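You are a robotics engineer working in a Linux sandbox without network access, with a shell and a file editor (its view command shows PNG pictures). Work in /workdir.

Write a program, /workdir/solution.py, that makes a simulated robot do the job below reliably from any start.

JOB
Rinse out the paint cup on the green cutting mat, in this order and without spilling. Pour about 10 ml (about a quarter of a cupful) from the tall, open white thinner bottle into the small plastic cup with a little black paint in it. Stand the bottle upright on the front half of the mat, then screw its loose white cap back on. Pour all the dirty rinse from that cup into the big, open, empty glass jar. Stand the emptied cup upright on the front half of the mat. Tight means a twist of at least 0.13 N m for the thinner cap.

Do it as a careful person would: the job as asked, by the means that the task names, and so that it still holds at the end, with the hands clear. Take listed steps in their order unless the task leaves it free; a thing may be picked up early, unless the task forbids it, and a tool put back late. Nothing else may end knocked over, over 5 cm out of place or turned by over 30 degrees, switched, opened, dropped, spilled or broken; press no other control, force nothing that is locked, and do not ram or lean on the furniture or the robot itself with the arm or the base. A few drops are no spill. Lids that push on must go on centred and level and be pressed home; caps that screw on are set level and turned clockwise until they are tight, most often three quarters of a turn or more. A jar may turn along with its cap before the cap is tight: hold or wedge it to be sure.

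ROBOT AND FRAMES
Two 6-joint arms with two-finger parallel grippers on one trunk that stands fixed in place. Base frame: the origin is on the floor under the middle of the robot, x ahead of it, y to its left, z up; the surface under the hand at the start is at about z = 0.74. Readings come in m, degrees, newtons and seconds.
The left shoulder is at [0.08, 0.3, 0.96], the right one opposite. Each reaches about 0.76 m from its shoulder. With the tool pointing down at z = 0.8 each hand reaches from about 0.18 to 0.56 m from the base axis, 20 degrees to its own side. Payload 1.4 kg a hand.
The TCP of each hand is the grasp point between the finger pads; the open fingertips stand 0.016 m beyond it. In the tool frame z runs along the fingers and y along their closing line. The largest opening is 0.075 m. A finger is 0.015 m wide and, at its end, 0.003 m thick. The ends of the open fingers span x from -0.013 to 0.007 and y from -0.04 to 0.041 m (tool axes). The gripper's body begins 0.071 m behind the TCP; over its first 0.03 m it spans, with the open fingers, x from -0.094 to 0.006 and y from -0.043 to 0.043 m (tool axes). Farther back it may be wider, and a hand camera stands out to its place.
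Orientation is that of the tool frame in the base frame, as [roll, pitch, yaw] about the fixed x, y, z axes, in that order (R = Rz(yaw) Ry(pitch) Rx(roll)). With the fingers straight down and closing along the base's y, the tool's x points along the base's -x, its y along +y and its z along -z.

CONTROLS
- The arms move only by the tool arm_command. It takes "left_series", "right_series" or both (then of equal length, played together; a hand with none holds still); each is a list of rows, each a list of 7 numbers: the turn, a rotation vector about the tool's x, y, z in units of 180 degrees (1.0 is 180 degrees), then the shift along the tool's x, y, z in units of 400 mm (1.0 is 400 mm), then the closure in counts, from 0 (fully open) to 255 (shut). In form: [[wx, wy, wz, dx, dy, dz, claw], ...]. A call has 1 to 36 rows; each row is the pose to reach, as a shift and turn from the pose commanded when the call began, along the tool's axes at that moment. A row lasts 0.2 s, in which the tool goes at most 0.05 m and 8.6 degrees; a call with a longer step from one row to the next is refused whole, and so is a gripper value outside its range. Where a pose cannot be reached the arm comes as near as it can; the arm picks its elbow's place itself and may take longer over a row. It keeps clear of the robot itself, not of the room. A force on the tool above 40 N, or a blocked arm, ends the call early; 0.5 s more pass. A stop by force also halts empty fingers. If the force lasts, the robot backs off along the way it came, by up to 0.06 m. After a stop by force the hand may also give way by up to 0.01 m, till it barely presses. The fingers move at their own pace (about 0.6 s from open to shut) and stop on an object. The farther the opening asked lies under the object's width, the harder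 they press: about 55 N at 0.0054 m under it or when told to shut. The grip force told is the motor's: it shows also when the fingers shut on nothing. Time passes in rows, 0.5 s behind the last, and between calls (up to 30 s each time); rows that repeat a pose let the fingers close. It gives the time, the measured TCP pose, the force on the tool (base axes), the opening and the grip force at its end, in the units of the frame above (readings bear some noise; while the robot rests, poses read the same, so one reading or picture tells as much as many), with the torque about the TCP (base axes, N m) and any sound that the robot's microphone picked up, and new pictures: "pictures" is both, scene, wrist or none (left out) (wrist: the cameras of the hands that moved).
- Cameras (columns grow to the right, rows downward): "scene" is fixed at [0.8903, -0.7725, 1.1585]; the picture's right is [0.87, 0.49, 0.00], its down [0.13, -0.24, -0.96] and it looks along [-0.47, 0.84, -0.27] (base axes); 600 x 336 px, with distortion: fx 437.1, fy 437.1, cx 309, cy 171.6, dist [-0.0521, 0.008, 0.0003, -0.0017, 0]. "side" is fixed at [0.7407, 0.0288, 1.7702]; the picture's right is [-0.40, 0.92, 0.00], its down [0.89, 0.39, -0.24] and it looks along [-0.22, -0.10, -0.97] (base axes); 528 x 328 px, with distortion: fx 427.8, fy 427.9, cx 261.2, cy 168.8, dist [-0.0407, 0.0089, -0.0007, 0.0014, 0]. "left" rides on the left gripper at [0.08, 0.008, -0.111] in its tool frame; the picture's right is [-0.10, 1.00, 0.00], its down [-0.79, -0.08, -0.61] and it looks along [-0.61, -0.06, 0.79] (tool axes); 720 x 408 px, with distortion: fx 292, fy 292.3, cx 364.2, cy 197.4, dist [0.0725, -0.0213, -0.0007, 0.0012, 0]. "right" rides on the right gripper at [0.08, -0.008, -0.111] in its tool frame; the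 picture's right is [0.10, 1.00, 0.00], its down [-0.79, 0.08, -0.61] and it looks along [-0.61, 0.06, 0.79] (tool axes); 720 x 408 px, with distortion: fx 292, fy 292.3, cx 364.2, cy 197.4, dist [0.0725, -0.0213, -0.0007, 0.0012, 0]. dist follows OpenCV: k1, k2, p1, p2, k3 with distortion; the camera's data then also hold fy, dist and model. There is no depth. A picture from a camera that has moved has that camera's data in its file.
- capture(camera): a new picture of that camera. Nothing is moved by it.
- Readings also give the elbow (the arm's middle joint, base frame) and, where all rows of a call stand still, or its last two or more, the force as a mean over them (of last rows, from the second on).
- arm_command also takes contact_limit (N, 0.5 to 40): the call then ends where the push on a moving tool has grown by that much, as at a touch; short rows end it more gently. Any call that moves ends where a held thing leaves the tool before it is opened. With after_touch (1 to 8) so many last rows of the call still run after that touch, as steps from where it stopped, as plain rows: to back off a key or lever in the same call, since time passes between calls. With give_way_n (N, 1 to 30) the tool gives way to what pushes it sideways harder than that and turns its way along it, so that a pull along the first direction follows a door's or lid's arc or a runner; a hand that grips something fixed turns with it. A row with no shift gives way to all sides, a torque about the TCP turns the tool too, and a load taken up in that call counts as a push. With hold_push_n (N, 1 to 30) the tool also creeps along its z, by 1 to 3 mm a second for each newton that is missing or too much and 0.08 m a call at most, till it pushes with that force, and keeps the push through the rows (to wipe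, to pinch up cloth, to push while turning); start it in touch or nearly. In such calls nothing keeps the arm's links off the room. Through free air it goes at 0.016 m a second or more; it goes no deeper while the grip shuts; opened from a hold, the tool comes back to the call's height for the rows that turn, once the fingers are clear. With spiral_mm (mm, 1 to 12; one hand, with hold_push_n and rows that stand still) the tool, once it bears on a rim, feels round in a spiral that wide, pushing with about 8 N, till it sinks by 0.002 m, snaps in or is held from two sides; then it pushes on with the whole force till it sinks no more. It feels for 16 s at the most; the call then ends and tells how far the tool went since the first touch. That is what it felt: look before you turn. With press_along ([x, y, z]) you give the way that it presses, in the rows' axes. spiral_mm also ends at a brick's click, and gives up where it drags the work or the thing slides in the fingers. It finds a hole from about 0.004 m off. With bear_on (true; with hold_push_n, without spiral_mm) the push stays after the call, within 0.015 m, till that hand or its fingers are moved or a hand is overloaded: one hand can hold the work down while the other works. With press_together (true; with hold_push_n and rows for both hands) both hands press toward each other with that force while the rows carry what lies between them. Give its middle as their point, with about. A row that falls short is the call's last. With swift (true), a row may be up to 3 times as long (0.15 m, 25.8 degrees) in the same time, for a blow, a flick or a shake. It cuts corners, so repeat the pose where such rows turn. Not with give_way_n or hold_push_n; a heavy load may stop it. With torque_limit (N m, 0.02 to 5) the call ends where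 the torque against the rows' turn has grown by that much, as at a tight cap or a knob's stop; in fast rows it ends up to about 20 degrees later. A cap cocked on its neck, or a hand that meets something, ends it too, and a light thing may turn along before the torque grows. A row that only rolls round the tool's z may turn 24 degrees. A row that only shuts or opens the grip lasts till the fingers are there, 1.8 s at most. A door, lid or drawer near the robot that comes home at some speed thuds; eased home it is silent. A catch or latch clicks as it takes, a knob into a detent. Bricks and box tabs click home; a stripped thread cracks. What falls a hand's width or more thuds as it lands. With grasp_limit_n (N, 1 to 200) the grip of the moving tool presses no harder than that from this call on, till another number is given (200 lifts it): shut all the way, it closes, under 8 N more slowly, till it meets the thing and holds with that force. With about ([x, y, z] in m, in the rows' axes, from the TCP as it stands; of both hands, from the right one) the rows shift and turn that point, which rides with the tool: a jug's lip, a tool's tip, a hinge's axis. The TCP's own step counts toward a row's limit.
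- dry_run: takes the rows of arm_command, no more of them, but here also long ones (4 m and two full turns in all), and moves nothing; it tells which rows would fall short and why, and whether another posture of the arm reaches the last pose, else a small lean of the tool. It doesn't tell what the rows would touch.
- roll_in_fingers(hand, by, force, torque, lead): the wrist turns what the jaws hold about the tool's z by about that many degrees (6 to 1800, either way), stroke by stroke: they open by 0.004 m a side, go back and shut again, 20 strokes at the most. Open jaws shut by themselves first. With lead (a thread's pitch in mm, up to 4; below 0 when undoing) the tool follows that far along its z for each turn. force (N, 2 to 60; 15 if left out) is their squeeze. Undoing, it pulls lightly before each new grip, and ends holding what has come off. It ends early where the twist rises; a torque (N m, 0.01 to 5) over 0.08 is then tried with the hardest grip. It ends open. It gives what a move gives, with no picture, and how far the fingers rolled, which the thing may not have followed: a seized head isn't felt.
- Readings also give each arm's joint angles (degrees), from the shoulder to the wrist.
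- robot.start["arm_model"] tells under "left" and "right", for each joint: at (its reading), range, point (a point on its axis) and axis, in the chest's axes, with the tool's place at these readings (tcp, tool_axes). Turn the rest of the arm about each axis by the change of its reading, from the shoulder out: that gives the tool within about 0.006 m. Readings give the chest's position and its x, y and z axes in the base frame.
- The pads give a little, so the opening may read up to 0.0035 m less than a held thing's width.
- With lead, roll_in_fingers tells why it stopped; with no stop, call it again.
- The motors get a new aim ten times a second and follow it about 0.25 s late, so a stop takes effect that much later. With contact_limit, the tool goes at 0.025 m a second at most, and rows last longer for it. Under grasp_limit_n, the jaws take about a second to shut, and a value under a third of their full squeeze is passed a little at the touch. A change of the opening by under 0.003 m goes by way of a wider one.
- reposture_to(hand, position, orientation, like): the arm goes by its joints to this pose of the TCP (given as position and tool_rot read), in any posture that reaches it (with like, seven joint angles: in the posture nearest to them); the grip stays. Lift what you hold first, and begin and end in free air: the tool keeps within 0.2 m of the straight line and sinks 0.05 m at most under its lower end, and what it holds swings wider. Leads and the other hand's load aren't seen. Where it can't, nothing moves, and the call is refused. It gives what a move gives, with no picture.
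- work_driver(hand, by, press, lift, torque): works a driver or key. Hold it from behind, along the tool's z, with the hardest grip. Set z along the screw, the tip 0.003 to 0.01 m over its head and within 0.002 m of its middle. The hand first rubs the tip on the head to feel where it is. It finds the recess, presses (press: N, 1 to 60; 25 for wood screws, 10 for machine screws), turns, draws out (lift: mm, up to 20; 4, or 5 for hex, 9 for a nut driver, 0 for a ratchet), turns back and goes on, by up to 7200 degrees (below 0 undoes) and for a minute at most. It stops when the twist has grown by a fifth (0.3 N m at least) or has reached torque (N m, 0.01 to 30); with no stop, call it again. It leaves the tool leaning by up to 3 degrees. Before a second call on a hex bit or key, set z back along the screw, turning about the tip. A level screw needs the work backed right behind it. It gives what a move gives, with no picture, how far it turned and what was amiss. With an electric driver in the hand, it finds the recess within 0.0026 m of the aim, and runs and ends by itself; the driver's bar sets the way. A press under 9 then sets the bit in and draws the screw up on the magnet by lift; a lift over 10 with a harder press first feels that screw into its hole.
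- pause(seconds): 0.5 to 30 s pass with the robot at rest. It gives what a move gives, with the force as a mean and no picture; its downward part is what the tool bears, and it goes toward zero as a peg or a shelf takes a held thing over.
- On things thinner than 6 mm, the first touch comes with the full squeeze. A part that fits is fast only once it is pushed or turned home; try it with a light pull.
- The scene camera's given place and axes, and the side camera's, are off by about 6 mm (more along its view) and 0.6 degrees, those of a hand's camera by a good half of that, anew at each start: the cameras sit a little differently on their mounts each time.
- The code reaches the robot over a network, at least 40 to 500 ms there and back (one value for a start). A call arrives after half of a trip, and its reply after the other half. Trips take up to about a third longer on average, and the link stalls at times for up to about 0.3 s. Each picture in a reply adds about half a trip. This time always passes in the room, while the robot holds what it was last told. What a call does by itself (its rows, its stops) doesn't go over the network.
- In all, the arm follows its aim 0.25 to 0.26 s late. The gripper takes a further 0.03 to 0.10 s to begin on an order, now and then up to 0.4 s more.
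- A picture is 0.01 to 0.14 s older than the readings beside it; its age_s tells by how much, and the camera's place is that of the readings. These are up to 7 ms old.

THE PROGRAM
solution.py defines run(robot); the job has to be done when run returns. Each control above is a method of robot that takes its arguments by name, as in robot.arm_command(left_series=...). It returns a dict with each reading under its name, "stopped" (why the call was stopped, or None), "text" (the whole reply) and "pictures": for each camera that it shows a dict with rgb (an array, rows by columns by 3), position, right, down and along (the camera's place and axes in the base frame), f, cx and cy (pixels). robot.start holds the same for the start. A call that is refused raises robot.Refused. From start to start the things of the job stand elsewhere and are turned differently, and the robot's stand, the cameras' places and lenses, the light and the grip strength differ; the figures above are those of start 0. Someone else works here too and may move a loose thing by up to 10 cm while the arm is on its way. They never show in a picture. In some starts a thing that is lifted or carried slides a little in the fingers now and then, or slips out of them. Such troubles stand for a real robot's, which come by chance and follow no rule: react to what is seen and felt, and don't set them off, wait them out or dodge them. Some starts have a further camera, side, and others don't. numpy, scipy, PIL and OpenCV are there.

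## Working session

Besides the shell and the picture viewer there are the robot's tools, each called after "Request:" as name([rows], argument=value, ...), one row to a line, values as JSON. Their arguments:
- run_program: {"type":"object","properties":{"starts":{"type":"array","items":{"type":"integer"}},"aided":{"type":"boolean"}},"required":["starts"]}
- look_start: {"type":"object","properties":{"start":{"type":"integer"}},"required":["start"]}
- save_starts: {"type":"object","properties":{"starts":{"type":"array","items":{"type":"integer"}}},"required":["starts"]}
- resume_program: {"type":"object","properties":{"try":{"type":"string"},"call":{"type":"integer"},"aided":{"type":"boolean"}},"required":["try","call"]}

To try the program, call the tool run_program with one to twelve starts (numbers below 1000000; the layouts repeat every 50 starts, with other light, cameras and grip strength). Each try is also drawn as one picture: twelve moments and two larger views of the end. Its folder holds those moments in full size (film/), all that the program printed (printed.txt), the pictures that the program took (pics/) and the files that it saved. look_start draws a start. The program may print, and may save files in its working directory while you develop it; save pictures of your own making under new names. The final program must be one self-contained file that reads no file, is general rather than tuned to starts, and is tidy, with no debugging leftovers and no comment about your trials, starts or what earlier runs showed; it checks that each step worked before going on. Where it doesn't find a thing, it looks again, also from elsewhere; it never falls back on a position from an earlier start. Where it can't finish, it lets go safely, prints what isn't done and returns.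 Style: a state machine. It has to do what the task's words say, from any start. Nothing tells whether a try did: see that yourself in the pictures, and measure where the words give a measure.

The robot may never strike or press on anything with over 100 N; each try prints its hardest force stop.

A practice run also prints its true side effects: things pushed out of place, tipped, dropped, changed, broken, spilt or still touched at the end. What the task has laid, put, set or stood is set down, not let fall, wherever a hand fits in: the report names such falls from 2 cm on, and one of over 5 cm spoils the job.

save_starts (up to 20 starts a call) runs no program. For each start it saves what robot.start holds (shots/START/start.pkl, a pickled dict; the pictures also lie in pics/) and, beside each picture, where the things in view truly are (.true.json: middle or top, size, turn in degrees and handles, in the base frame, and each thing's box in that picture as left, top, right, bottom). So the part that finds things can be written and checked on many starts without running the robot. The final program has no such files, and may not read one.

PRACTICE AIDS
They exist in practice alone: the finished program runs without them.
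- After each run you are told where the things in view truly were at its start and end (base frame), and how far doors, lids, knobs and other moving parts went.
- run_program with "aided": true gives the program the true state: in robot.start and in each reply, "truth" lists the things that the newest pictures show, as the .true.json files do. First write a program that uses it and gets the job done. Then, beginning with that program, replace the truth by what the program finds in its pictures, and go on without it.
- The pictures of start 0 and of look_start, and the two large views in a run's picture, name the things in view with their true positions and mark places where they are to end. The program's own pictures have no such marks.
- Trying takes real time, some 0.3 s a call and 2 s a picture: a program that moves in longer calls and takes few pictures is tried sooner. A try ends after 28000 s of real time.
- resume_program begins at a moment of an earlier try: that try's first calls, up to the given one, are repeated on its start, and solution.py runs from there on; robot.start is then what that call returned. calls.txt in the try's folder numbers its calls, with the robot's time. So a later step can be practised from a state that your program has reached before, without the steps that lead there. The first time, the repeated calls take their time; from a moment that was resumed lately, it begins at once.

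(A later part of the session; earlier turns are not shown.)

View /workdir/v/a.png

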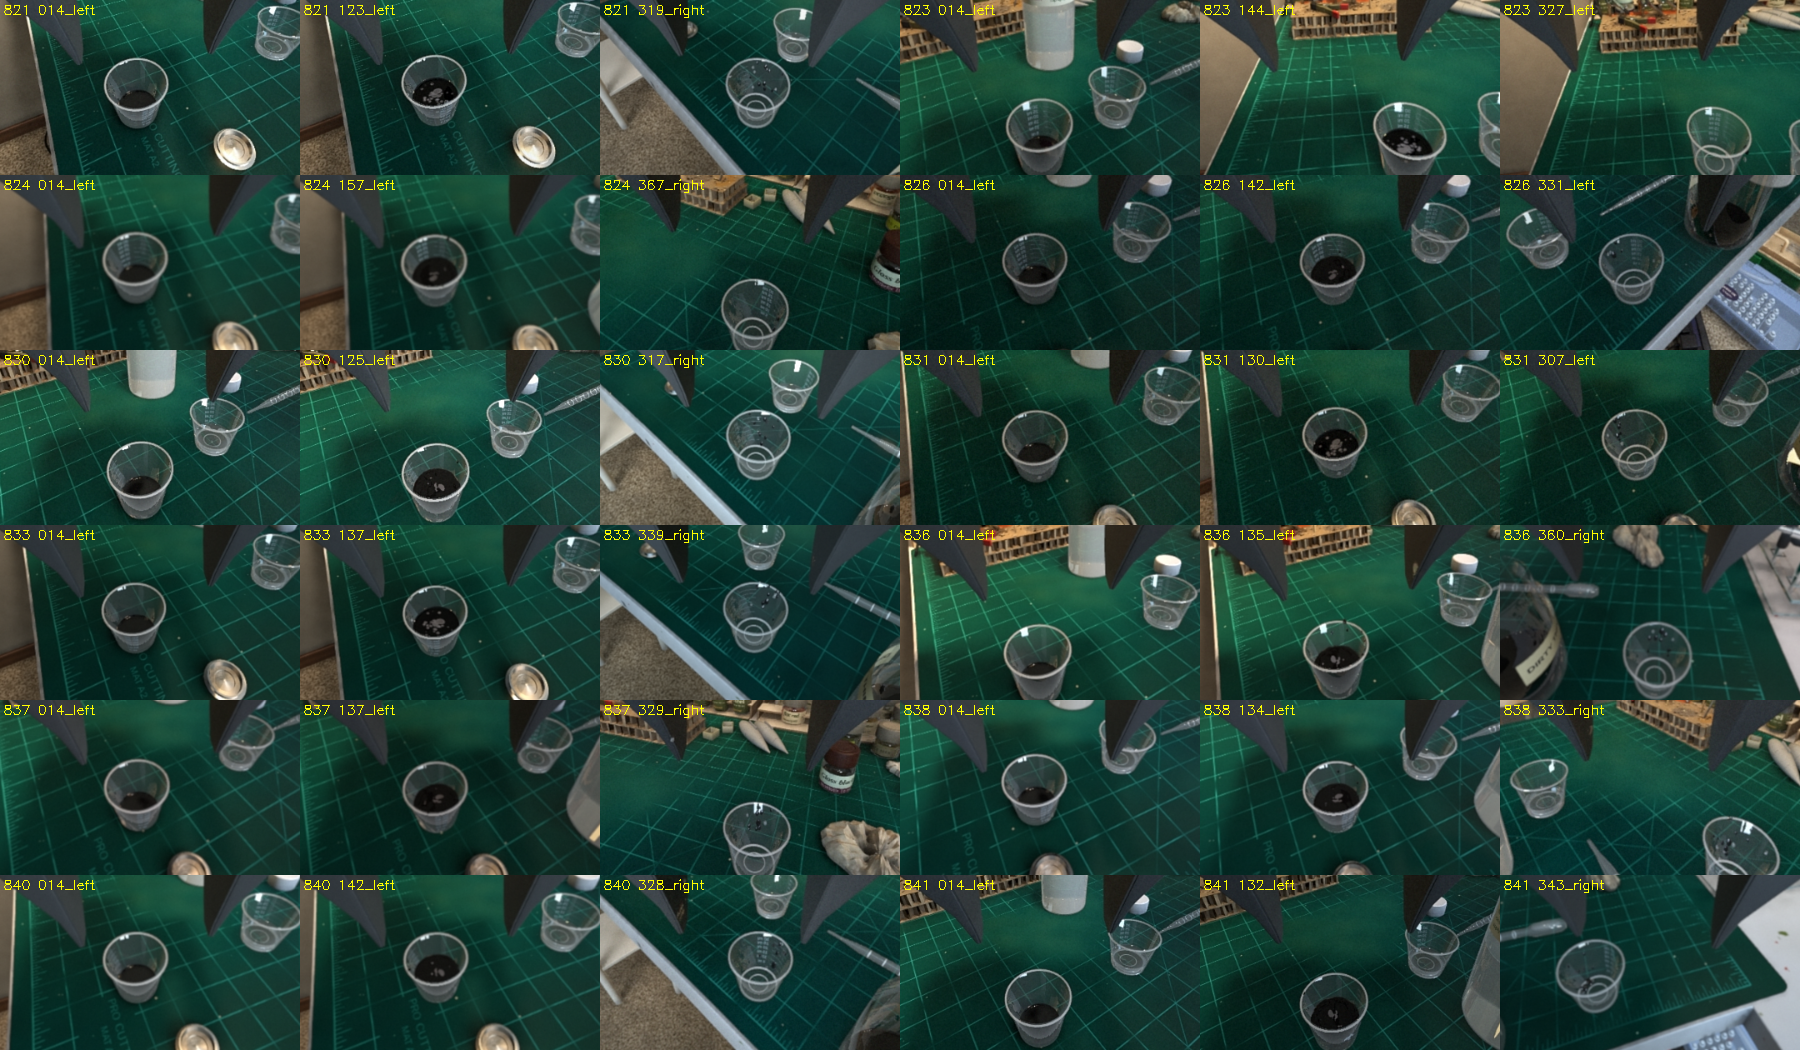

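View /workdir/runs/050_start824/film.png

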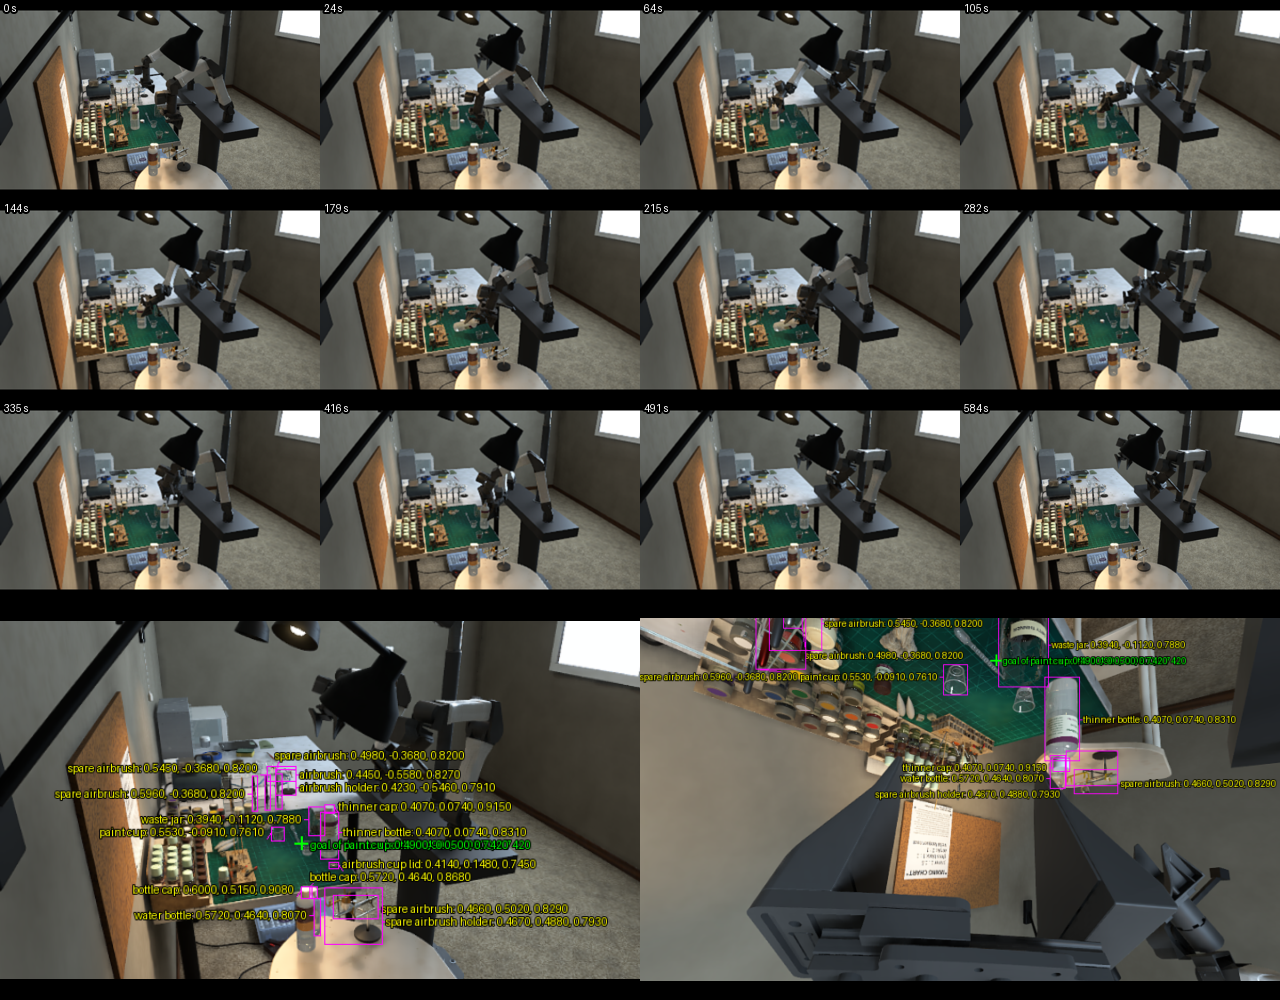

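Request:
run_program(starts=[843,844,845,849,912,922,925,928,932,935,942,946])

```text
start 843: the program ran to its end; ended at 709 s after 382 calls; force stops 0; side effects: none; picture: runs/051_start843/film.png
truly, at the start (base frame, m): thinner bottle middle [0.576, 0.049, 0.831], turned -170.0 degrees; paint cup middle [0.473, 0.179, 0.761], turned -69.0 degrees; green cutting mat top [0.49, -0.05, 0.742], turned -90.0 degrees; waste jar middle [0.4, -0.095, 0.788], turned 169.0 degrees; spare airbrush middle [0.498, -0.368, 0.82], turned 162.0 degrees; spare airbrush middle [0.545, -0.368, 0.82], turned 162.0 degrees; airbrush cup lid middle [0.414, 0.148, 0.745], turned -90.0 degrees; pipette bulb middle [0.483, -0.152, 0.754], slid to -0.0 (shut 0.0, open 0.005); spare airbrush middle [0.596, -0.368, 0.82], turned 162.0 degrees; spare airbrush middle [0.466, 0.502, 0.829], turned -68.0 degrees; bottle cap middle [0.572, 0.464, 0.868], turned -90.0 degrees; spare airbrush holder middle [0.467, 0.488, 0.793], turned -90.0 degrees; cotton wad middle [0.575, -0.206, 0.75]; pipette middle [0.485, -0.093, 0.746], turned 88.0 degrees; paint cap middle [0.627, -0.311, 0.788], turned -142.0 degrees; airbrush stand middle [0.594, -0.411, 0.802], turned -90.0 degrees
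truly, at the end (base frame, m): thinner bottle middle [0.436, -0.232, 0.831], turned 112.0 degrees; paint cup middle [0.399, 0.025, 0.761], turned -111.0 degrees; green cutting mat top [0.49, -0.05, 0.742], turned -90.0 degrees; waste jar middle [0.4, -0.095, 0.788], turned 169.0 degrees; thinner cap middle [0.436, -0.232, 0.915], turned 21.0 degrees; spare airbrush middle [0.498, -0.368, 0.82], turned 162.0 degrees; spare airbrush middle [0.466, 0.502, 0.829], turned -68.0 degrees; spare airbrush middle [0.545, -0.368, 0.82], turned 162.0 degrees; bottle cap middle [0.572, 0.464, 0.868], turned -90.0 degrees; airbrush middle [0.445, -0.558, 0.827], turned -76.0 degrees; airbrush cup lid middle [0.414, 0.148, 0.745], turned -90.0 degrees; spare airbrush holder middle [0.467, 0.488, 0.793], turned -90.0 degrees; spare airbrush middle [0.596, -0.368, 0.82], turned 162.0 degrees; bottle cap middle [0.6, 0.515, 0.908], turned -82.0 degrees; airbrush holder middle [0.423, -0.546, 0.791], turned -90.0 degrees; water bottle middle [0.572, 0.464, 0.807], turned -90.0 degrees
truly, parts that move: pipette bulb slides from 0 (shut) to 5 (open) mm: -0 at the start, -0 to -0 on the way, -0 at the end; beige stick's clip lever turns from 0 (shut) to 20 (open) degrees: -0 at the start, -0 to -0 on the way, -0 at the end; red clamp lever turns from 0 (shut) to 40 (open) degrees: -0 at the start, -0 to -0 on the way, -0 at the end; grey clamp lever turns from 0 (shut) to 40 (open) degrees: -0 at the start, -0 to -0 on the way, -0 at the end; grey clamp lever turns from 0 (shut) to 40 (open) degrees: -0 at the start, -0 to -0 on the way, -0 at the end; silver stick's clip lever turns from 0 (shut) to 20 (open) degrees: -0 at the start, -0 to -0 on the way, -0 at the end; grey clamp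 lever turns from 0 (shut) to 40 (open) degrees: -0 at the start, -0 to -0 on the way, -0 at the end; grey clamp lever turns from 0 (shut) to 40 (open) degrees: -0 at the start, -0 to -0 on the way, -0 at the end
pour_thinner: the level in the cup is not seen
The cup holds 9.8 ml of thinner.
All steps are done.

start 844: the program ran to its end; ended at 497 s after 289 calls; force stops 0; side effects: none; picture: runs/051_start844/film.png
truly, at the start (base frame, m): thinner bottle middle [0.606, 0.001, 0.831], turned -98.0 degrees; paint cup middle [0.477, 0.148, 0.761], turned 7.0 degrees; green cutting mat top [0.49, -0.1, 0.742], turned -90.0 degrees; waste jar middle [0.395, -0.107, 0.788], turned 92.0 degrees; spare airbrush middle [0.498, -0.418, 0.82], turned 162.0 degrees; spare airbrush middle [0.466, 0.452, 0.829], turned -68.0 degrees; spare airbrush middle [0.545, -0.418, 0.82], turned 162.0 degrees; spare airbrush holder middle [0.467, 0.438, 0.793], turned -90.0 degrees; bottle cap middle [0.572, 0.414, 0.868], turned -90.0 degrees; pipette middle [0.485, -0.143, 0.746], turned 88.0 degrees; water bottle middle [0.572, 0.414, 0.807], turned -90.0 degrees; cotton wad middle [0.575, -0.256, 0.75]; spare airbrush middle [0.596, -0.418, 0.82], turned 162.0 degrees; airbrush cup lid middle [0.414, 0.098, 0.745], turned -90.0 degrees; paint cap middle [0.627, -0.361, 0.788], turned -142.0 degrees; bottle cap middle [0.6, 0.465, 0.908], turned -82.0 degrees
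truly, at the end (base frame, m): thinner bottle middle [0.405, -0.298, 0.831], turned 161.0 degrees; paint cup middle [0.398, 0.006, 0.761], turned -48.0 degrees; green cutting mat top [0.49, -0.1, 0.742], turned -90.0 degrees; waste jar middle [0.395, -0.107, 0.788], turned 92.0 degrees; thinner cap middle [0.405, -0.298, 0.915], turned -71.0 degrees; spare airbrush middle [0.466, 0.452, 0.829], turned -68.0 degrees; spare airbrush middle [0.498, -0.418, 0.82], turned 162.0 degrees; bottle cap middle [0.572, 0.414, 0.868], turned -90.0 degrees; spare airbrush holder middle [0.467, 0.438, 0.793], turned -90.0 degrees; spare airbrush middle [0.545, -0.418, 0.82], turned 162.0 degrees; bottle cap middle [0.6, 0.465, 0.908], turned -82.0 degrees; water bottle middle [0.572, 0.414, 0.807], turned -90.0 degrees; pipette middle [0.485, -0.143, 0.746], turned 88.0 degrees; airbrush cup lid middle [0.414, 0.098, 0.745], turned -90.0 degrees; spare airbrush middle [0.596, -0.418, 0.82], turned 162.0 degrees; airbrush middle [0.445, -0.608, 0.827], turned -76.0 degrees
truly, parts that move: pipette bulb slides from 0 (shut) to 5 (open) mm: -0 at the start, -0 to -0 on the way, -0 at the end; beige stick's clip lever turns from 0 (shut) to 20 (open) degrees: -0 at the start, -0 to -0 on the way, -0 at the end; airbrush trigger slides from 0 (shut) to 4 (open) mm: -0 at the start, -0 to -0 on the way, -0 at the end; red clamp lever turns from 0 (shut) to 40 (open) degrees: -0 at the start, -0 to -0 on the way, -0 at the end; grey clamp lever turns from 0 (shut) to 40 (open) degrees: -0 at the start, -0 to -0 on the way, -0 at the end; grey clamp lever turns from 0 (shut) to 40 (open) degrees: -0 at the start, -0 to -0 on the way, -0 at the end; silver stick's clip lever turns from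 0 (shut) to 20 (open) degrees: -0 at the start, -0 to -0 on the way, -0 at the end; grey clamp lever turns from 0 (shut) to 40 (open) degrees: -0 at the start, -0 to -0 on the way, -0 at the end
The cup holds 9.9 ml of thinner.
All steps are done.

start 845: the program ran to its end; ended at 633 s after 308 calls; force stops 0; side effects: none; picture: runs/051_start845/film.png
truly, at the start (base frame, m): thinner bottle middle [0.575, -0.006, 0.831], turned 141.0 degrees; paint cup middle [0.475, 0.079, 0.761], turned -48.0 degrees; green cutting mat top [0.49, -0.1, 0.742], turned -90.0 degrees; waste jar middle [0.407, -0.218, 0.788], turned -151.0 degrees; spare airbrush middle [0.498, -0.418, 0.82], turned 162.0 degrees; spare airbrush middle [0.466, 0.452, 0.829], turned -68.0 degrees; spare airbrush middle [0.545, -0.418, 0.82], turned 162.0 degrees; spare airbrush holder middle [0.467, 0.438, 0.793], turned -90.0 degrees; pipette middle [0.485, -0.143, 0.746], turned 88.0 degrees; bottle cap middle [0.572, 0.414, 0.868], turned -90.0 degrees; cotton wad middle [0.575, -0.256, 0.75]; water bottle middle [0.572, 0.414, 0.807], turned -90.0 degrees; spare airbrush middle [0.596, -0.418, 0.82], turned 162.0 degrees; airbrush cup lid middle [0.414, 0.098, 0.745], turned -90.0 degrees; paint cap middle [0.627, -0.361, 0.788], turned -142.0 degrees; bottle cap middle [0.6, 0.465, 0.908], turned -82.0 degrees
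truly, at the end (base frame, m): thinner bottle middle [0.406, -0.061, 0.831], turned 174.0 degrees; paint cup middle [0.547, 0.06, 0.761], turned -39.0 degrees; green cutting mat top [0.49, -0.1, 0.742], turned -90.0 degrees; waste jar middle [0.407, -0.218, 0.788], turned -151.0 degrees; thinner cap middle [0.406, -0.061, 0.915], turned -48.0 degrees; spare airbrush middle [0.466, 0.452, 0.829], turned -68.0 degrees; spare airbrush middle [0.498, -0.418, 0.82], turned 162.0 degrees; bottle cap middle [0.572, 0.414, 0.868], turned -90.0 degrees; spare airbrush holder middle [0.467, 0.438, 0.793], turned -90.0 degrees; spare airbrush middle [0.545, -0.418, 0.82], turned 162.0 degrees; bottle cap middle [0.6, 0.465, 0.908], turned -82.0 degrees; pipette middle [0.485, -0.143, 0.746], turned 88.0 degrees; water bottle middle [0.572, 0.414, 0.807], turned -90.0 degrees; airbrush cup lid middle [0.414, 0.098, 0.745], turned -90.0 degrees; spare airbrush middle [0.596, -0.418, 0.82], turned 162.0 degrees; airbrush middle [0.445, -0.608, 0.827], turned -76.0 degrees
truly, parts that move: pipette bulb slides from 0 (shut) to 5 (open) mm: -0 at the start, -0 to -0 on the way, -0 at the end; beige stick's clip lever turns from 0 (shut) to 20 (open) degrees: -0 at the start, -0 to -0 on the way, -0 at the end; red clamp lever turns from 0 (shut) to 40 (open) degrees: -0 at the start, -0 to -0 on the way, -0 at the end; grey clamp lever turns from 0 (shut) to 40 (open) degrees: -0 at the start, -0 to -0 on the way, -0 at the end; grey clamp lever turns from 0 (shut) to 40 (open) degrees: -0 at the start, -0 to -0 on the way, -0 at the end; grey clamp lever turns from 0 (shut) to 40 (open) degrees: -0 at the start, -0 to -0 on the way, -0 at the end; silver stick's clip lever turns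 from 0 (shut) to 20 (open) degrees: -0 at the start, -0 to -0 on the way, -0 at the end; grey clamp lever turns from 0 (shut) to 40 (open) degrees: -0 at the start, -0 to -0 on the way, -0 at the end
The cup holds 10.5 ml of thinner.
All steps are done.

start 849: the program ran to its end; ended at 464 s after 293 calls; force stops 0; side effects: none; picture: runs/051_start849/film.png
truly, at the start (base frame, m): thinner bottle middle [0.605, -0.033, 0.831], turned 166.0 degrees; paint cup middle [0.475, 0.095, 0.761], turned -179.0 degrees; green cutting mat top [0.49, -0.1, 0.742], turned -90.0 degrees; waste jar middle [0.424, -0.169, 0.788], turned -101.0 degrees; spare airbrush middle [0.498, -0.418, 0.82], turned 162.0 degrees; spare airbrush middle [0.466, 0.452, 0.829], turned -68.0 degrees; spare airbrush middle [0.545, -0.418, 0.82], turned 162.0 degrees; spare airbrush holder middle [0.467, 0.438, 0.793], turned -90.0 degrees; bottle cap middle [0.572, 0.414, 0.868], turned -90.0 degrees; pipette middle [0.485, -0.143, 0.746], turned 88.0 degrees; water bottle middle [0.572, 0.414, 0.807], turned -90.0 degrees; cotton wad middle [0.575, -0.256, 0.75]; spare airbrush middle [0.596, -0.418, 0.82], turned 162.0 degrees; airbrush cup lid middle [0.414, 0.098, 0.745], turned -90.0 degrees; paint cap middle [0.627, -0.361, 0.788], turned -142.0 degrees; bottle cap middle [0.6, 0.465, 0.908], turned -82.0 degrees
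truly, at the end (base frame, m): thinner bottle middle [0.42, -0.301, 0.831], turned -177.0 degrees; paint cup middle [0.399, -0.068, 0.761], turned 111.0 degrees; green cutting mat top [0.49, -0.1, 0.742], turned -90.0 degrees; waste jar middle [0.424, -0.169, 0.788], turned -101.0 degrees; thinner cap middle [0.42, -0.301, 0.915], turned -11.0 degrees; spare airbrush middle [0.466, 0.452, 0.829], turned -68.0 degrees; spare airbrush middle [0.498, -0.418, 0.82], turned 162.0 degrees; bottle cap middle [0.572, 0.414, 0.868], turned -90.0 degrees; spare airbrush holder middle [0.467, 0.438, 0.793], turned -90.0 degrees; spare airbrush middle [0.545, -0.418, 0.82], turned 162.0 degrees; bottle cap middle [0.6, 0.465, 0.908], turned -82.0 degrees; pipette middle [0.485, -0.143, 0.746], turned 88.0 degrees; water bottle middle [0.572, 0.414, 0.807], turned -90.0 degrees; spare airbrush middle [0.596, -0.418, 0.82], turned 162.0 degrees; airbrush cup lid middle [0.414, 0.098, 0.745], turned -90.0 degrees; airbrush middle [0.445, -0.608, 0.827], turned -76.0 degrees
truly, parts that move: beige stick's clip lever turns from 0 (shut) to 20 (open) degrees: -0 at the start, -0 to -0 on the way, -0 at the end; pipette bulb slides from 0 (shut) to 5 (open) mm: -0 at the start, -0 to -0 on the way, -0 at the end; red clamp lever turns from 0 (shut) to 40 (open) degrees: -0 at the start, -0 to -0 on the way, -0 at the end; grey clamp lever turns from 0 (shut) to 40 (open) degrees: -0 at the start, -0 to -0 on the way, -0 at the end; grey clamp lever turns from 0 (shut) to 40 (open) degrees: -0 at the start, -0 to -0 on the way, -0 at the end; grey clamp lever turns from 0 (shut) to 40 (open) degrees: -0 at the start, -0 to -0 on the way, -0 at the end; grey clamp lever turns from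 0 (shut) to 40 (open) degrees: -0 at the start, -0 to -0 on the way, -0 at the end; silver stick's clip lever turns from 0 (shut) to 20 (open) degrees: -0 at the start, -0 to -0 on the way, -0 at the end
The cup holds 11.8 ml of thinner.
All steps are done.

start 912: the program ran to its end; ended at 494 s after 278 calls; force stops 0; side effects: none; picture: runs/051_start912/film.png
truly, at the start (base frame, m): thinner bottle middle [0.652, -0.07, 0.831], turned -41.0 degrees; paint cup middle [0.528, 0.018, 0.761], turned 80.0 degrees; green cutting mat top [0.54, -0.15, 0.742], turned -90.0 degrees; waste jar middle [0.468, -0.199, 0.788], turned -4.0 degrees; spare airbrush middle [0.516, 0.402, 0.829], turned -68.0 degrees; spare airbrush holder middle [0.517, 0.388, 0.793], turned -90.0 degrees; pipette bulb middle [0.533, -0.252, 0.754], slid to -0.0 (shut 0.0, open 0.005); pipette middle [0.535, -0.193, 0.746], turned 88.0 degrees; bottle cap middle [0.622, 0.364, 0.868], turned -90.0 degrees; spare airbrush middle [0.548, -0.468, 0.82], turned 162.0 degrees; water bottle middle [0.622, 0.364, 0.807], turned -90.0 degrees; cotton wad middle [0.625, -0.306, 0.75]; spare airbrush middle [0.595, -0.468, 0.82], turned 162.0 degrees; bottle cap middle [0.65, 0.415, 0.908], turned -82.0 degrees; thinner cap middle [0.59, -0.14, 0.75], turned -90.0 degrees; acrylic thinner bottle middle [0.65, 0.415, 0.827], turned -82.0 degrees
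truly, at the end (base frame, m): thinner bottle middle [0.456, -0.319, 0.831], turned -34.0 degrees; paint cup middle [0.451, -0.091, 0.761], turned 10.0 degrees; green cutting mat top [0.54, -0.15, 0.742], turned -90.0 degrees; waste jar middle [0.468, -0.199, 0.788], turned -4.0 degrees; thinner cap middle [0.456, -0.319, 0.915], turned 9.0 degrees; spare airbrush middle [0.516, 0.402, 0.829], turned -68.0 degrees; spare airbrush holder middle [0.517, 0.388, 0.793], turned -90.0 degrees; bottle cap middle [0.622, 0.364, 0.868], turned -90.0 degrees; spare airbrush middle [0.548, -0.468, 0.82], turned 162.0 degrees; bottle cap middle [0.65, 0.415, 0.908], turned -82.0 degrees; pipette middle [0.535, -0.193, 0.746], turned 88.0 degrees; spare airbrush middle [0.595, -0.468, 0.82], turned 162.0 degrees; water bottle middle [0.622, 0.364, 0.807], turned -90.0 degrees; acrylic thinner bottle middle [0.65, 0.415, 0.827], turned -82.0 degrees; airbrush cup lid middle [0.464, 0.048, 0.745], turned -90.0 degrees; spare airbrush middle [0.646, -0.468, 0.82], turned 162.0 degrees
truly, parts that move: pipette bulb slides from 0 (shut) to 5 (open) mm: -0 at the start, -0 to -0 on the way, -0 at the end; red clamp lever turns from 0 (shut) to 40 (open) degrees: -0 at the start, -0 to -0 on the way, -0 at the end; grey clamp lever turns from 0 (shut) to 40 (open) degrees: -0 at the start, -0 to -0 on the way, -0 at the end; airbrush trigger slides from 0 (shut) to 4 (open) mm: -0 at the start, -0 to -0 on the way, -0 at the end; grey clamp lever turns from 0 (shut) to 40 (open) degrees: -0 at the start, -0 to -0 on the way, -0 at the end; silver stick's clip lever turns from 0 (shut) to 20 (open) degrees: -0 at the start, -0 to -0 on the way, -0 at the end; grey clamp lever turns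 from 0 (shut) to 40 (open) degrees: -0 at the start, -0 to -0 on the way, -0 at the end; beige stick's clip lever turns from 0 (shut) to 20 (open) degrees: -0 at the start, -0 to -0 on the way, -0 at the end
The cup holds 9.6 ml of thinner.
All steps are done.

start 922: the program ran to its end; ended at 549 s after 283 calls; force stops 0; side effects: none; picture: runs/051_start922/film.png
truly, at the start (base frame, m): thinner bottle middle [0.643, -0.017, 0.831], turned -134.0 degrees; paint cup middle [0.516, 0.135, 0.761], turned -85.0 degrees; green cutting mat top [0.54, -0.1, 0.742], turned -90.0 degrees; waste jar middle [0.442, -0.193, 0.788], turned -163.0 degrees; spare airbrush middle [0.548, -0.418, 0.82], turned 162.0 degrees; spare airbrush middle [0.516, 0.452, 0.829], turned -68.0 degrees; spare airbrush holder middle [0.517, 0.438, 0.793], turned -90.0 degrees; pipette middle [0.535, -0.143, 0.746], turned 88.0 degrees; spare airbrush middle [0.595, -0.418, 0.82], turned 162.0 degrees; bottle cap middle [0.622, 0.414, 0.868], turned -90.0 degrees; airbrush cup lid middle [0.464, 0.098, 0.745], turned -90.0 degrees; water bottle middle [0.622, 0.414, 0.807], turned -90.0 degrees; cotton wad middle [0.625, -0.256, 0.75]; spare airbrush middle [0.646, -0.418, 0.82], turned 162.0 degrees; paint cap middle [0.677, -0.361, 0.788], turned -142.0 degrees; bottle cap middle [0.65, 0.465, 0.908], turned -82.0 degrees
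truly, at the end (base frame, m): thinner bottle middle [0.457, 0.003, 0.831], turned -123.0 degrees; paint cup middle [0.6, -0.16, 0.761], turned -119.0 degrees; green cutting mat top [0.54, -0.1, 0.742], turned -90.0 degrees; waste jar middle [0.442, -0.193, 0.788], turned -163.0 degrees; spare airbrush middle [0.516, 0.452, 0.829], turned -68.0 degrees; spare airbrush middle [0.548, -0.418, 0.82], turned 162.0 degrees; thinner cap middle [0.457, 0.003, 0.915], turned 0.0 degrees; spare airbrush holder middle [0.517, 0.438, 0.793], turned -90.0 degrees; bottle cap middle [0.622, 0.414, 0.868], turned -90.0 degrees; spare airbrush middle [0.595, -0.418, 0.82], turned 162.0 degrees; bottle cap middle [0.65, 0.465, 0.908], turned -82.0 degrees; pipette middle [0.535, -0.143, 0.746], turned 88.0 degrees; airbrush cup lid middle [0.464, 0.098, 0.745], turned -90.0 degrees; airbrush middle [0.495, -0.608, 0.827], turned -76.0 degrees; water bottle middle [0.622, 0.414, 0.807], turned -90.0 degrees; spare airbrush middle [0.646, -0.418, 0.82], turned 162.0 degrees
truly, parts that move: pipette bulb slides from 0 (shut) to 5 (open) mm: -0 at the start, -0 to -0 on the way, -0 at the end; beige stick's clip lever turns from 0 (shut) to 20 (open) degrees: -0 at the start, -0 to -0 on the way, -0 at the end; airbrush trigger slides from 0 (shut) to 4 (open) mm: -0 at the start, -0 to -0 on the way, -0 at the end; red clamp lever turns from 0 (shut) to 40 (open) degrees: -0 at the start, -0 to -0 on the way, -0 at the end; grey clamp lever turns from 0 (shut) to 40 (open) degrees: -0 at the start, -0 to -0 on the way, -0 at the end; grey clamp lever turns from 0 (shut) to 40 (open) degrees: -0 at the start, -0 to -0 on the way, -0 at the end; silver stick's clip lever turns from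 0 (shut) to 20 (open) degrees: -0 at the start, -0 to -0 on the way, -0 at the end; grey clamp lever turns from 0 (shut) to 40 (open) degrees: -0 at the start, -0 to -0 on the way, -0 at the end
The cup holds 10.1 ml of thinner.
All steps are done.

start 925: the program ran to its end; ended at 689 s after 383 calls; force stops 0; side effects: none; picture: runs/051_start925/film.png
truly, at the start (base frame, m): thinner bottle middle [0.651, -0.006, 0.831], turned 115.0 degrees; paint cup middle [0.516, 0.158, 0.761], turned 0.0 degrees; green cutting mat top [0.54, -0.1, 0.742], turned -90.0 degrees; waste jar middle [0.462, -0.192, 0.788], turned -178.0 degrees; spare airbrush middle [0.548, -0.418, 0.82], turned 162.0 degrees; spare airbrush middle [0.516, 0.452, 0.829], turned -68.0 degrees; pipette bulb middle [0.533, -0.202, 0.754], slid to -0.0 (shut 0.0, open 0.005); spare airbrush holder middle [0.517, 0.438, 0.793], turned -90.0 degrees; pipette middle [0.535, -0.143, 0.746], turned 88.0 degrees; spare airbrush middle [0.595, -0.418, 0.82], turned 162.0 degrees; bottle cap middle [0.622, 0.414, 0.868], turned -90.0 degrees; airbrush cup lid middle [0.464, 0.098, 0.745], turned -90.0 degrees; water bottle middle [0.622, 0.414, 0.807], turned -90.0 degrees; cotton wad middle [0.625, -0.256, 0.75]; spare airbrush middle [0.646, -0.418, 0.82], turned 162.0 degrees; paint cap middle [0.677, -0.361, 0.788], turned -142.0 degrees
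truly, at the end (base frame, m): thinner bottle middle [0.457, 0.021, 0.831], turned 116.0 degrees; paint cup middle [0.587, -0.128, 0.761], turned -32.0 degrees; green cutting mat top [0.54, -0.1, 0.742], turned -90.0 degrees; waste jar middle [0.462, -0.192, 0.788], turned -178.0 degrees; spare airbrush middle [0.516, 0.452, 0.829], turned -68.0 degrees; thinner cap middle [0.457, 0.021, 0.915], turned 29.0 degrees; spare airbrush middle [0.548, -0.418, 0.82], turned 162.0 degrees; spare airbrush holder middle [0.517, 0.438, 0.793], turned -90.0 degrees; bottle cap middle [0.622, 0.414, 0.868], turned -90.0 degrees; pipette bulb middle [0.533, -0.202, 0.754], slid to -0.0 (shut 0.0, open 0.005); spare airbrush middle [0.595, -0.418, 0.82], turned 162.0 degrees; bottle cap middle [0.65, 0.465, 0.908], turned -82.0 degrees; airbrush cup lid middle [0.464, 0.098, 0.745], turned -90.0 degrees; pipette middle [0.535, -0.143, 0.746], turned 88.0 degrees; water bottle middle [0.622, 0.414, 0.807], turned -90.0 degrees; airbrush middle [0.495, -0.608, 0.827], turned -76.0 degrees
truly, parts that move: pipette bulb slides from 0 (shut) to 5 (open) mm: -0 at the start, -0 to -0 on the way, -0 at the end; red clamp lever turns from 0 (shut) to 40 (open) degrees: -0 at the start, -0 to -0 on the way, -0 at the end; grey clamp lever turns from 0 (shut) to 40 (open) degrees: -0 at the start, -0 to -0 on the way, -0 at the end; grey clamp lever turns from 0 (shut) to 40 (open) degrees: -0 at the start, -0 to -0 on the way, -0 at the end; silver stick's clip lever turns from 0 (shut) to 20 (open) degrees: -0 at the start, -0 to -0 on the way, -0 at the end; beige stick's clip lever turns from 0 (shut) to 20 (open) degrees: -0 at the start, -0 to -0 on the way, -0 at the end; grey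 clamp lever turns from 0 (shut) to 40 (open) degrees: -0 at the start, -0 to -0 on the way, -0 at the end; grey clamp lever turns from 0 (shut) to 40 (open) degrees: -0 at the start, -0 to -0 on the way, -0 at the end
take_bottle: stopped in row 12 (right hand): the arm was blocked; the commanded pose is now the measured one
pour_thinner: the level in the cup is not clear
The cup holds 10.5 ml of thinner.
All steps are done.

start 928: the program ran to its end; ended at 529 s after 323 calls; force stops 0; side effects: none; picture: runs/051_start928/film.png
truly, at the start (base frame, m): thinner bottle middle [0.607, -0.002, 0.831], turned 16.0 degrees; paint cup middle [0.479, 0.093, 0.761], turned 92.0 degrees; green cutting mat top [0.49, -0.1, 0.742], turned -90.0 degrees; waste jar middle [0.405, -0.212, 0.788], turned -165.0 degrees; spare airbrush middle [0.498, -0.418, 0.82], turned 162.0 degrees; spare airbrush middle [0.466, 0.452, 0.829], turned -68.0 degrees; spare airbrush holder middle [0.467, 0.438, 0.793], turned -90.0 degrees; spare airbrush middle [0.545, -0.418, 0.82], turned 162.0 degrees; pipette middle [0.485, -0.143, 0.746], turned 88.0 degrees; cotton wad middle [0.575, -0.256, 0.75]; spare airbrush middle [0.596, -0.418, 0.82], turned 162.0 degrees; airbrush cup lid middle [0.414, 0.098, 0.745], turned -90.0 degrees; paint cap middle [0.627, -0.361, 0.788], turned -142.0 degrees; bottle cap middle [0.6, 0.465, 0.908], turned -82.0 degrees; primer jar middle [0.627, -0.361, 0.768], turned -142.0 degrees; acrylic thinner bottle middle [0.6, 0.465, 0.827], turned -82.0 degrees
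truly, at the end (base frame, m): thinner bottle middle [0.407, -0.06, 0.831], turned 32.0 degrees; paint cup middle [0.476, 0.096, 0.761], turned 86.0 degrees; green cutting mat top [0.49, -0.1, 0.742], turned -90.0 degrees; waste jar middle [0.405, -0.212, 0.788], turned -165.0 degrees; thinner cap middle [0.407, -0.06, 0.915], turned -41.0 degrees; spare airbrush middle [0.466, 0.452, 0.829], turned -68.0 degrees; spare airbrush middle [0.498, -0.418, 0.82], turned 162.0 degrees; bottle cap middle [0.572, 0.414, 0.868], turned -90.0 degrees; spare airbrush holder middle [0.467, 0.438, 0.793], turned -90.0 degrees; spare airbrush middle [0.545, -0.418, 0.82], turned 162.0 degrees; bottle cap middle [0.6, 0.465, 0.908], turned -82.0 degrees; pipette bulb middle [0.483, -0.202, 0.754], slid to -0.0 (shut 0.0, open 0.005); water bottle middle [0.572, 0.414, 0.807], turned -90.0 degrees; pipette middle [0.485, -0.143, 0.746], turned 88.0 degrees; airbrush cup lid middle [0.414, 0.098, 0.745], turned -90.0 degrees; spare airbrush middle [0.596, -0.418, 0.82], turned 162.0 degrees
truly, parts that move: pipette bulb slides from 0 (shut) to 5 (open) mm: -0 at the start, -0 to -0 on the way, -0 at the end; beige stick's clip lever turns from 0 (shut) to 20 (open) degrees: -0 at the start, -0 to -0 on the way, -0 at the end; red clamp lever turns from 0 (shut) to 40 (open) degrees: -0 at the start, -0 to -0 on the way, -0 at the end; grey clamp lever turns from 0 (shut) to 40 (open) degrees: -0 at the start, -0 to -0 on the way, -0 at the end; grey clamp lever turns from 0 (shut) to 40 (open) degrees: -0 at the start, -0 to -0 on the way, -0 at the end; grey clamp lever turns from 0 (shut) to 40 (open) degrees: -0 at the start, -0 to -0 on the way, -0 at the end; silver stick's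 clip lever turns from 0 (shut) to 20 (open) degrees: -0 at the start, -0 to -0 on the way, -0 at the end; grey clamp lever turns from 0 (shut) to 40 (open) degrees: -0 at the start, -0 to -0 on the way, -0 at the end
The cup holds 9.7 ml of thinner.
All steps are done.

start 932: the program ran to its end; ended at 488 s after 285 calls; force stops 0; side effects: none; picture: runs/051_start932/film.png
truly, at the start (base frame, m): thinner bottle middle [0.643, -0.017, 0.831], turned -134.0 degrees; paint cup middle [0.521, 0.072, 0.761], turned -110.0 degrees; green cutting mat top [0.54, -0.1, 0.742], turned -90.0 degrees; waste jar middle [0.459, -0.134, 0.788], turned -159.0 degrees; spare airbrush middle [0.516, 0.452, 0.829], turned -68.0 degrees; spare airbrush middle [0.548, -0.418, 0.82], turned 162.0 degrees; spare airbrush holder middle [0.517, 0.438, 0.793], turned -90.0 degrees; pipette middle [0.535, -0.143, 0.746], turned 88.0 degrees; spare airbrush middle [0.595, -0.418, 0.82], turned 162.0 degrees; bottle cap middle [0.622, 0.414, 0.868], turned -90.0 degrees; airbrush cup lid middle [0.464, 0.098, 0.745], turned -90.0 degrees; water bottle middle [0.622, 0.414, 0.807], turned -90.0 degrees; cotton wad middle [0.625, -0.256, 0.75]; spare airbrush middle [0.646, -0.418, 0.82], turned 162.0 degrees; bottle cap middle [0.65, 0.465, 0.908], turned -82.0 degrees; paint cap middle [0.677, -0.361, 0.788], turned -142.0 degrees
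truly, at the end (base frame, m): thinner bottle middle [0.455, -0.27, 0.831], turned -109.0 degrees; paint cup middle [0.451, -0.05, 0.761], turned -113.0 degrees; green cutting mat top [0.54, -0.1, 0.742], turned -90.0 degrees; waste jar middle [0.459, -0.134, 0.788], turned -159.0 degrees; thinner cap middle [0.455, -0.27, 0.915], turned 5.0 degrees; spare airbrush middle [0.516, 0.452, 0.829], turned -68.0 degrees; spare airbrush middle [0.548, -0.418, 0.82], turned 162.0 degrees; spare airbrush holder middle [0.517, 0.438, 0.793], turned -90.0 degrees; bottle cap middle [0.622, 0.414, 0.868], turned -90.0 degrees; spare airbrush middle [0.595, -0.418, 0.82], turned 162.0 degrees; bottle cap middle [0.65, 0.465, 0.908], turned -82.0 degrees; airbrush cup lid middle [0.464, 0.098, 0.745], turned -90.0 degrees; pipette middle [0.535, -0.143, 0.746], turned 88.0 degrees; water bottle middle [0.622, 0.414, 0.807], turned -90.0 degrees; airbrush middle [0.495, -0.608, 0.827], turned -76.0 degrees; spare airbrush middle [0.646, -0.418, 0.82], turned 162.0 degrees
truly, parts that move: beige stick's clip lever turns from 0 (shut) to 20 (open) degrees: -0 at the start, -0 to -0 on the way, -0 at the end; pipette bulb slides from 0 (shut) to 5 (open) mm: -0 at the start, -0 to -0 on the way, -0 at the end; red clamp lever turns from 0 (shut) to 40 (open) degrees: -0 at the start, -0 to -0 on the way, -0 at the end; grey clamp lever turns from 0 (shut) to 40 (open) degrees: -0 at the start, -0 to -0 on the way, -0 at the end; grey clamp lever turns from 0 (shut) to 40 (open) degrees: -0 at the start, -0 to -0 on the way, -0 at the end; grey clamp lever turns from 0 (shut) to 40 (open) degrees: -0 at the start, -0 to -0 on the way, -0 at the end; silver stick's clip lever turns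 from 0 (shut) to 20 (open) degrees: -0 at the start, -0 to -0 on the way, -0 at the end; grey clamp lever turns from 0 (shut) to 40 (open) degrees: -0 at the start, -0 to -0 on the way, -0 at the end
The cup holds 10.5 ml of thinner.
All steps are done.

start 935: the program ran to its end; ended at 651 s after 297 calls; force stops 0; side effects: none; picture: runs/051_start935/film.png
truly, at the start (base frame, m): thinner bottle middle [0.693, -0.006, 0.831], turned -60.0 degrees; paint cup middle [0.571, 0.072, 0.761], turned -110.0 degrees; green cutting mat top [0.59, -0.1, 0.742], turned -90.0 degrees; waste jar middle [0.509, -0.103, 0.788], turned -57.0 degrees; spare airbrush middle [0.566, 0.452, 0.829], turned -68.0 degrees; spare airbrush holder middle [0.567, 0.438, 0.793], turned -90.0 degrees; spare airbrush middle [0.598, -0.418, 0.82], turned 162.0 degrees; pipette bulb middle [0.583, -0.202, 0.754], slid to -0.0 (shut 0.0, open 0.005); pipette middle [0.585, -0.143, 0.746], turned 88.0 degrees; airbrush cup lid middle [0.514, 0.098, 0.745], turned -90.0 degrees; spare airbrush middle [0.645, -0.418, 0.82], turned 162.0 degrees; bottle cap middle [0.672, 0.414, 0.868], turned -90.0 degrees; water bottle middle [0.672, 0.414, 0.807], turned -90.0 degrees; cotton wad middle [0.675, -0.256, 0.75]; spare airbrush middle [0.696, -0.418, 0.82], turned 162.0 degrees; airbrush holder middle [0.523, -0.596, 0.791], turned -90.0 degrees
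truly, at the end (base frame, m): thinner bottle middle [0.509, -0.299, 0.831], turned -49.0 degrees; paint cup middle [0.499, -0.056, 0.761], turned -157.0 degrees; green cutting mat top [0.59, -0.1, 0.742], turned -90.0 degrees; waste jar middle [0.519, -0.162, 0.788], turned -50.0 degrees; thinner cap middle [0.509, -0.299, 0.915], turned -20.0 degrees; spare airbrush middle [0.566, 0.452, 0.829], turned -68.0 degrees; spare airbrush middle [0.598, -0.418, 0.82], turned 162.0 degrees; spare airbrush holder middle [0.567, 0.438, 0.793], turned -90.0 degrees; bottle cap middle [0.672, 0.414, 0.868], turned -90.0 degrees; spare airbrush middle [0.645, -0.418, 0.82], turned 162.0 degrees; airbrush cup lid middle [0.514, 0.098, 0.745], turned -90.0 degrees; pipette middle [0.585, -0.143, 0.746], turned 88.0 degrees; airbrush middle [0.545, -0.608, 0.827], turned -76.0 degrees; bottle cap middle [0.7, 0.465, 0.908], turned -82.0 degrees
truly, parts that move: pipette bulb slides from 0 (shut) to 5 (open) mm: -0 at the start, -0 to -0 on the way, -0 at the end; beige stick's clip lever turns from 0 (shut) to 20 (open) degrees: -0 at the start, -0 to -0 on the way, -0 at the end; red clamp lever turns from 0 (shut) to 40 (open) degrees: -0 at the start, -0 to -0 on the way, -0 at the end; grey clamp lever turns from 0 (shut) to 40 (open) degrees: -0 at the start, -0 to -0 on the way, -0 at the end; grey clamp lever turns from 0 (shut) to 40 (open) degrees: -0 at the start, -0 to -0 on the way, -0 at the end; grey clamp lever turns from 0 (shut) to 40 (open) degrees: -0 at the start, -0 to -0 on the way, -0 at the end; silver stick's clip lever turns from 0 (shut) to 20 (open) degrees: -0 at the start, -0 to -0 on the way, -0 at the end; grey clamp lever turns from 0 (shut)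 to 40 (open) degrees: -0 at the start, -0 to -0 on the way, -0 at the end
stand_bottle: the jar is no longer where it stood
The cup holds 11.0 ml of thinner.
All steps are done.

start 942: the program ran to its end; ended at 658 s after 333 calls; force stops 0; side effects: none; picture: runs/051_start942/film.png
truly, at the start (base frame, m): thinner bottle middle [0.651, -0.007, 0.831], turned -119.0 degrees; paint cup middle [0.521, 0.072, 0.761], turned -110.0 degrees; green cutting mat top [0.54, -0.1, 0.742], turned -90.0 degrees; waste jar middle [0.462, -0.147, 0.788], turned 10.0 degrees; spare airbrush middle [0.516, 0.452, 0.829], turned -68.0 degrees; spare airbrush middle [0.548, -0.418, 0.82], turned 162.0 degrees; spare airbrush holder middle [0.517, 0.438, 0.793], turned -90.0 degrees; pipette middle [0.535, -0.143, 0.746], turned 88.0 degrees; spare airbrush middle [0.595, -0.418, 0.82], turned 162.0 degrees; bottle cap middle [0.622, 0.414, 0.868], turned -90.0 degrees; airbrush cup lid middle [0.464, 0.098, 0.745], turned -90.0 degrees; water bottle middle [0.622, 0.414, 0.807], turned -90.0 degrees; cotton wad middle [0.625, -0.256, 0.75]; spare airbrush middle [0.646, -0.418, 0.82], turned 162.0 degrees; paint cap middle [0.677, -0.361, 0.788], turned -142.0 degrees; bottle cap middle [0.65, 0.465, 0.908], turned -82.0 degrees
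truly, at the end (base frame, m): thinner bottle middle [0.471, -0.284, 0.831], turned -98.0 degrees; paint cup middle [0.45, -0.062, 0.761], turned -107.0 degrees; green cutting mat top [0.54, -0.1, 0.742], turned -90.0 degrees; waste jar middle [0.462, -0.147, 0.788], turned 10.0 degrees; thinner cap middle [0.471, -0.284, 0.915], turned -1.0 degrees; spare airbrush middle [0.516, 0.452, 0.829], turned -68.0 degrees; spare airbrush middle [0.548, -0.418, 0.82], turned 162.0 degrees; spare airbrush holder middle [0.517, 0.438, 0.793], turned -90.0 degrees; bottle cap middle [0.622, 0.414, 0.868], turned -90.0 degrees; spare airbrush middle [0.595, -0.418, 0.82], turned 162.0 degrees; bottle cap middle [0.65, 0.465, 0.908], turned -82.0 degrees; airbrush cup lid middle [0.464, 0.098, 0.745], turned -90.0 degrees; pipette middle [0.535, -0.143, 0.746], turned 88.0 degrees; airbrush middle [0.495, -0.608, 0.827], turned -76.0 degrees; water bottle middle [0.622, 0.414, 0.807], turned -90.0 degrees; spare airbrush middle [0.646, -0.418, 0.82], turned 162.0 degrees
truly, parts that move: pipette bulb slides from 0 (shut) to 5 (open) mm: -0 at the start, -0 to -0 on the way, -0 at the end; beige stick's clip lever turns from 0 (shut) to 20 (open) degrees: -0 at the start, -0 to -0 on the way, -0 at the end; red clamp lever turns from 0 (shut) to 40 (open) degrees: -0 at the start, -0 to -0 on the way, -0 at the end; grey clamp lever turns from 0 (shut) to 40 (open) degrees: -0 at the start, -0 to -0 on the way, -0 at the end; grey clamp lever turns from 0 (shut) to 40 (open) degrees: -0 at the start, -0 to -0 on the way, -0 at the end; silver stick's clip lever turns from 0 (shut) to 20 (open) degrees: -0 at the start, -0 to -0 on the way, -0 at the end; grey clamp lever turns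 from 0 (shut) to 40 (open) degrees: -0 at the start, -0 to -0 on the way, -0 at the end; grey clamp lever turns from 0 (shut) to 40 (open) degrees: -0 at the start, -0 to -0 on the way, -0 at the end
take_bottle: stopped in row 12 (left hand): the held thing left the tool; the commanded pose is now the measured one
The cup holds 10.3 ml of thinner.
All steps are done.

start 946: the program ran to its end; ended at 483 s after 275 calls; force stops 0; side effects: none; picture: runs/051_start946/film.png
truly, at the start (base frame, m): thinner bottle middle [0.602, -0.06, 0.831], turned 61.0 degrees; paint cup middle [0.47, 0.078, 0.761], turned -101.0 degrees; green cutting mat top [0.49, -0.15, 0.742], turned -90.0 degrees; waste jar middle [0.391, -0.157, 0.788], turned 106.0 degrees; spare airbrush middle [0.466, 0.402, 0.829], turned -68.0 degrees; pipette bulb middle [0.483, -0.252, 0.754], slid to -0.0 (shut 0.0, open 0.005); spare airbrush holder middle [0.467, 0.388, 0.793], turned -90.0 degrees; pipette middle [0.485, -0.193, 0.746], turned 88.0 degrees; bottle cap middle [0.572, 0.364, 0.868], turned -90.0 degrees; water bottle middle [0.572, 0.364, 0.807], turned -90.0 degrees; spare airbrush middle [0.498, -0.468, 0.82], turned 162.0 degrees; cotton wad middle [0.575, -0.306, 0.75]; bottle cap middle [0.6, 0.415, 0.908], turned -82.0 degrees; spare airbrush middle [0.545, -0.468, 0.82], turned 162.0 degrees; acrylic thinner bottle middle [0.6, 0.415, 0.827], turned -82.0 degrees; thinner cap middle [0.54, -0.14, 0.75], turned -90.0 degrees
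truly, at the end (base frame, m): thinner bottle middle [0.405, -0.316, 0.831], turned -38.0 degrees; paint cup middle [0.398, -0.044, 0.761], turned -144.0 degrees; green cutting mat top [0.49, -0.15, 0.742], turned -90.0 degrees; waste jar middle [0.391, -0.157, 0.788], turned 106.0 degrees; thinner cap middle [0.405, -0.316, 0.915], turned -87.0 degrees; spare airbrush middle [0.466, 0.402, 0.829], turned -68.0 degrees; bottle cap middle [0.572, 0.364, 0.868], turned -90.0 degrees; spare airbrush holder middle [0.467, 0.388, 0.793], turned -90.0 degrees; bottle cap middle [0.6, 0.415, 0.908], turned -82.0 degrees; spare airbrush middle [0.498, -0.468, 0.82], turned 162.0 degrees; pipette middle [0.485, -0.193, 0.746], turned 88.0 degrees; spare airbrush middle [0.545, -0.468, 0.82], turned 162.0 degrees; water bottle middle [0.572, 0.364, 0.807], turned -90.0 degrees; acrylic thinner bottle middle [0.6, 0.415, 0.827], turned -82.0 degrees; cotton wad middle [0.575, -0.307, 0.75]; spare airbrush middle [0.596, -0.468, 0.82], turned 162.0 degrees
truly, parts that move: pipette bulb slides from 0 (shut) to 5 (open) mm: -0 at the start, -0 to -0 on the way, -0 at the end; beige stick's clip lever turns from 0 (shut) to 20 (open) degrees: -0 at the start, -0 to -0 on the way, -0 at the end; red clamp lever turns from 0 (shut) to 40 (open) degrees: -0 at the start, -0 to -0 on the way, -0 at the end; grey clamp lever turns from 0 (shut) to 40 (open) degrees: -0 at the start, -0 to -0 on the way, -0 at the end; grey clamp lever turns from 0 (shut) to 40 (open) degrees: -0 at the start, -0 to -0 on the way, -0 at the end; grey clamp lever turns from 0 (shut) to 40 (open) degrees: -0 at the start, -0 to -0 on the way, -0 at the end; silver stick's clip lever turns from 0 (shut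) to 20 (open) degrees: -0 at the start, -0 to -0 on the way, -0 at the end; grey clamp lever turns from 0 (shut) to 40 (open) degrees: -0 at the start, -0 to -0 on the way, -0 at the end
The cup holds 9.7 ml of thinner.
All steps are done.
```

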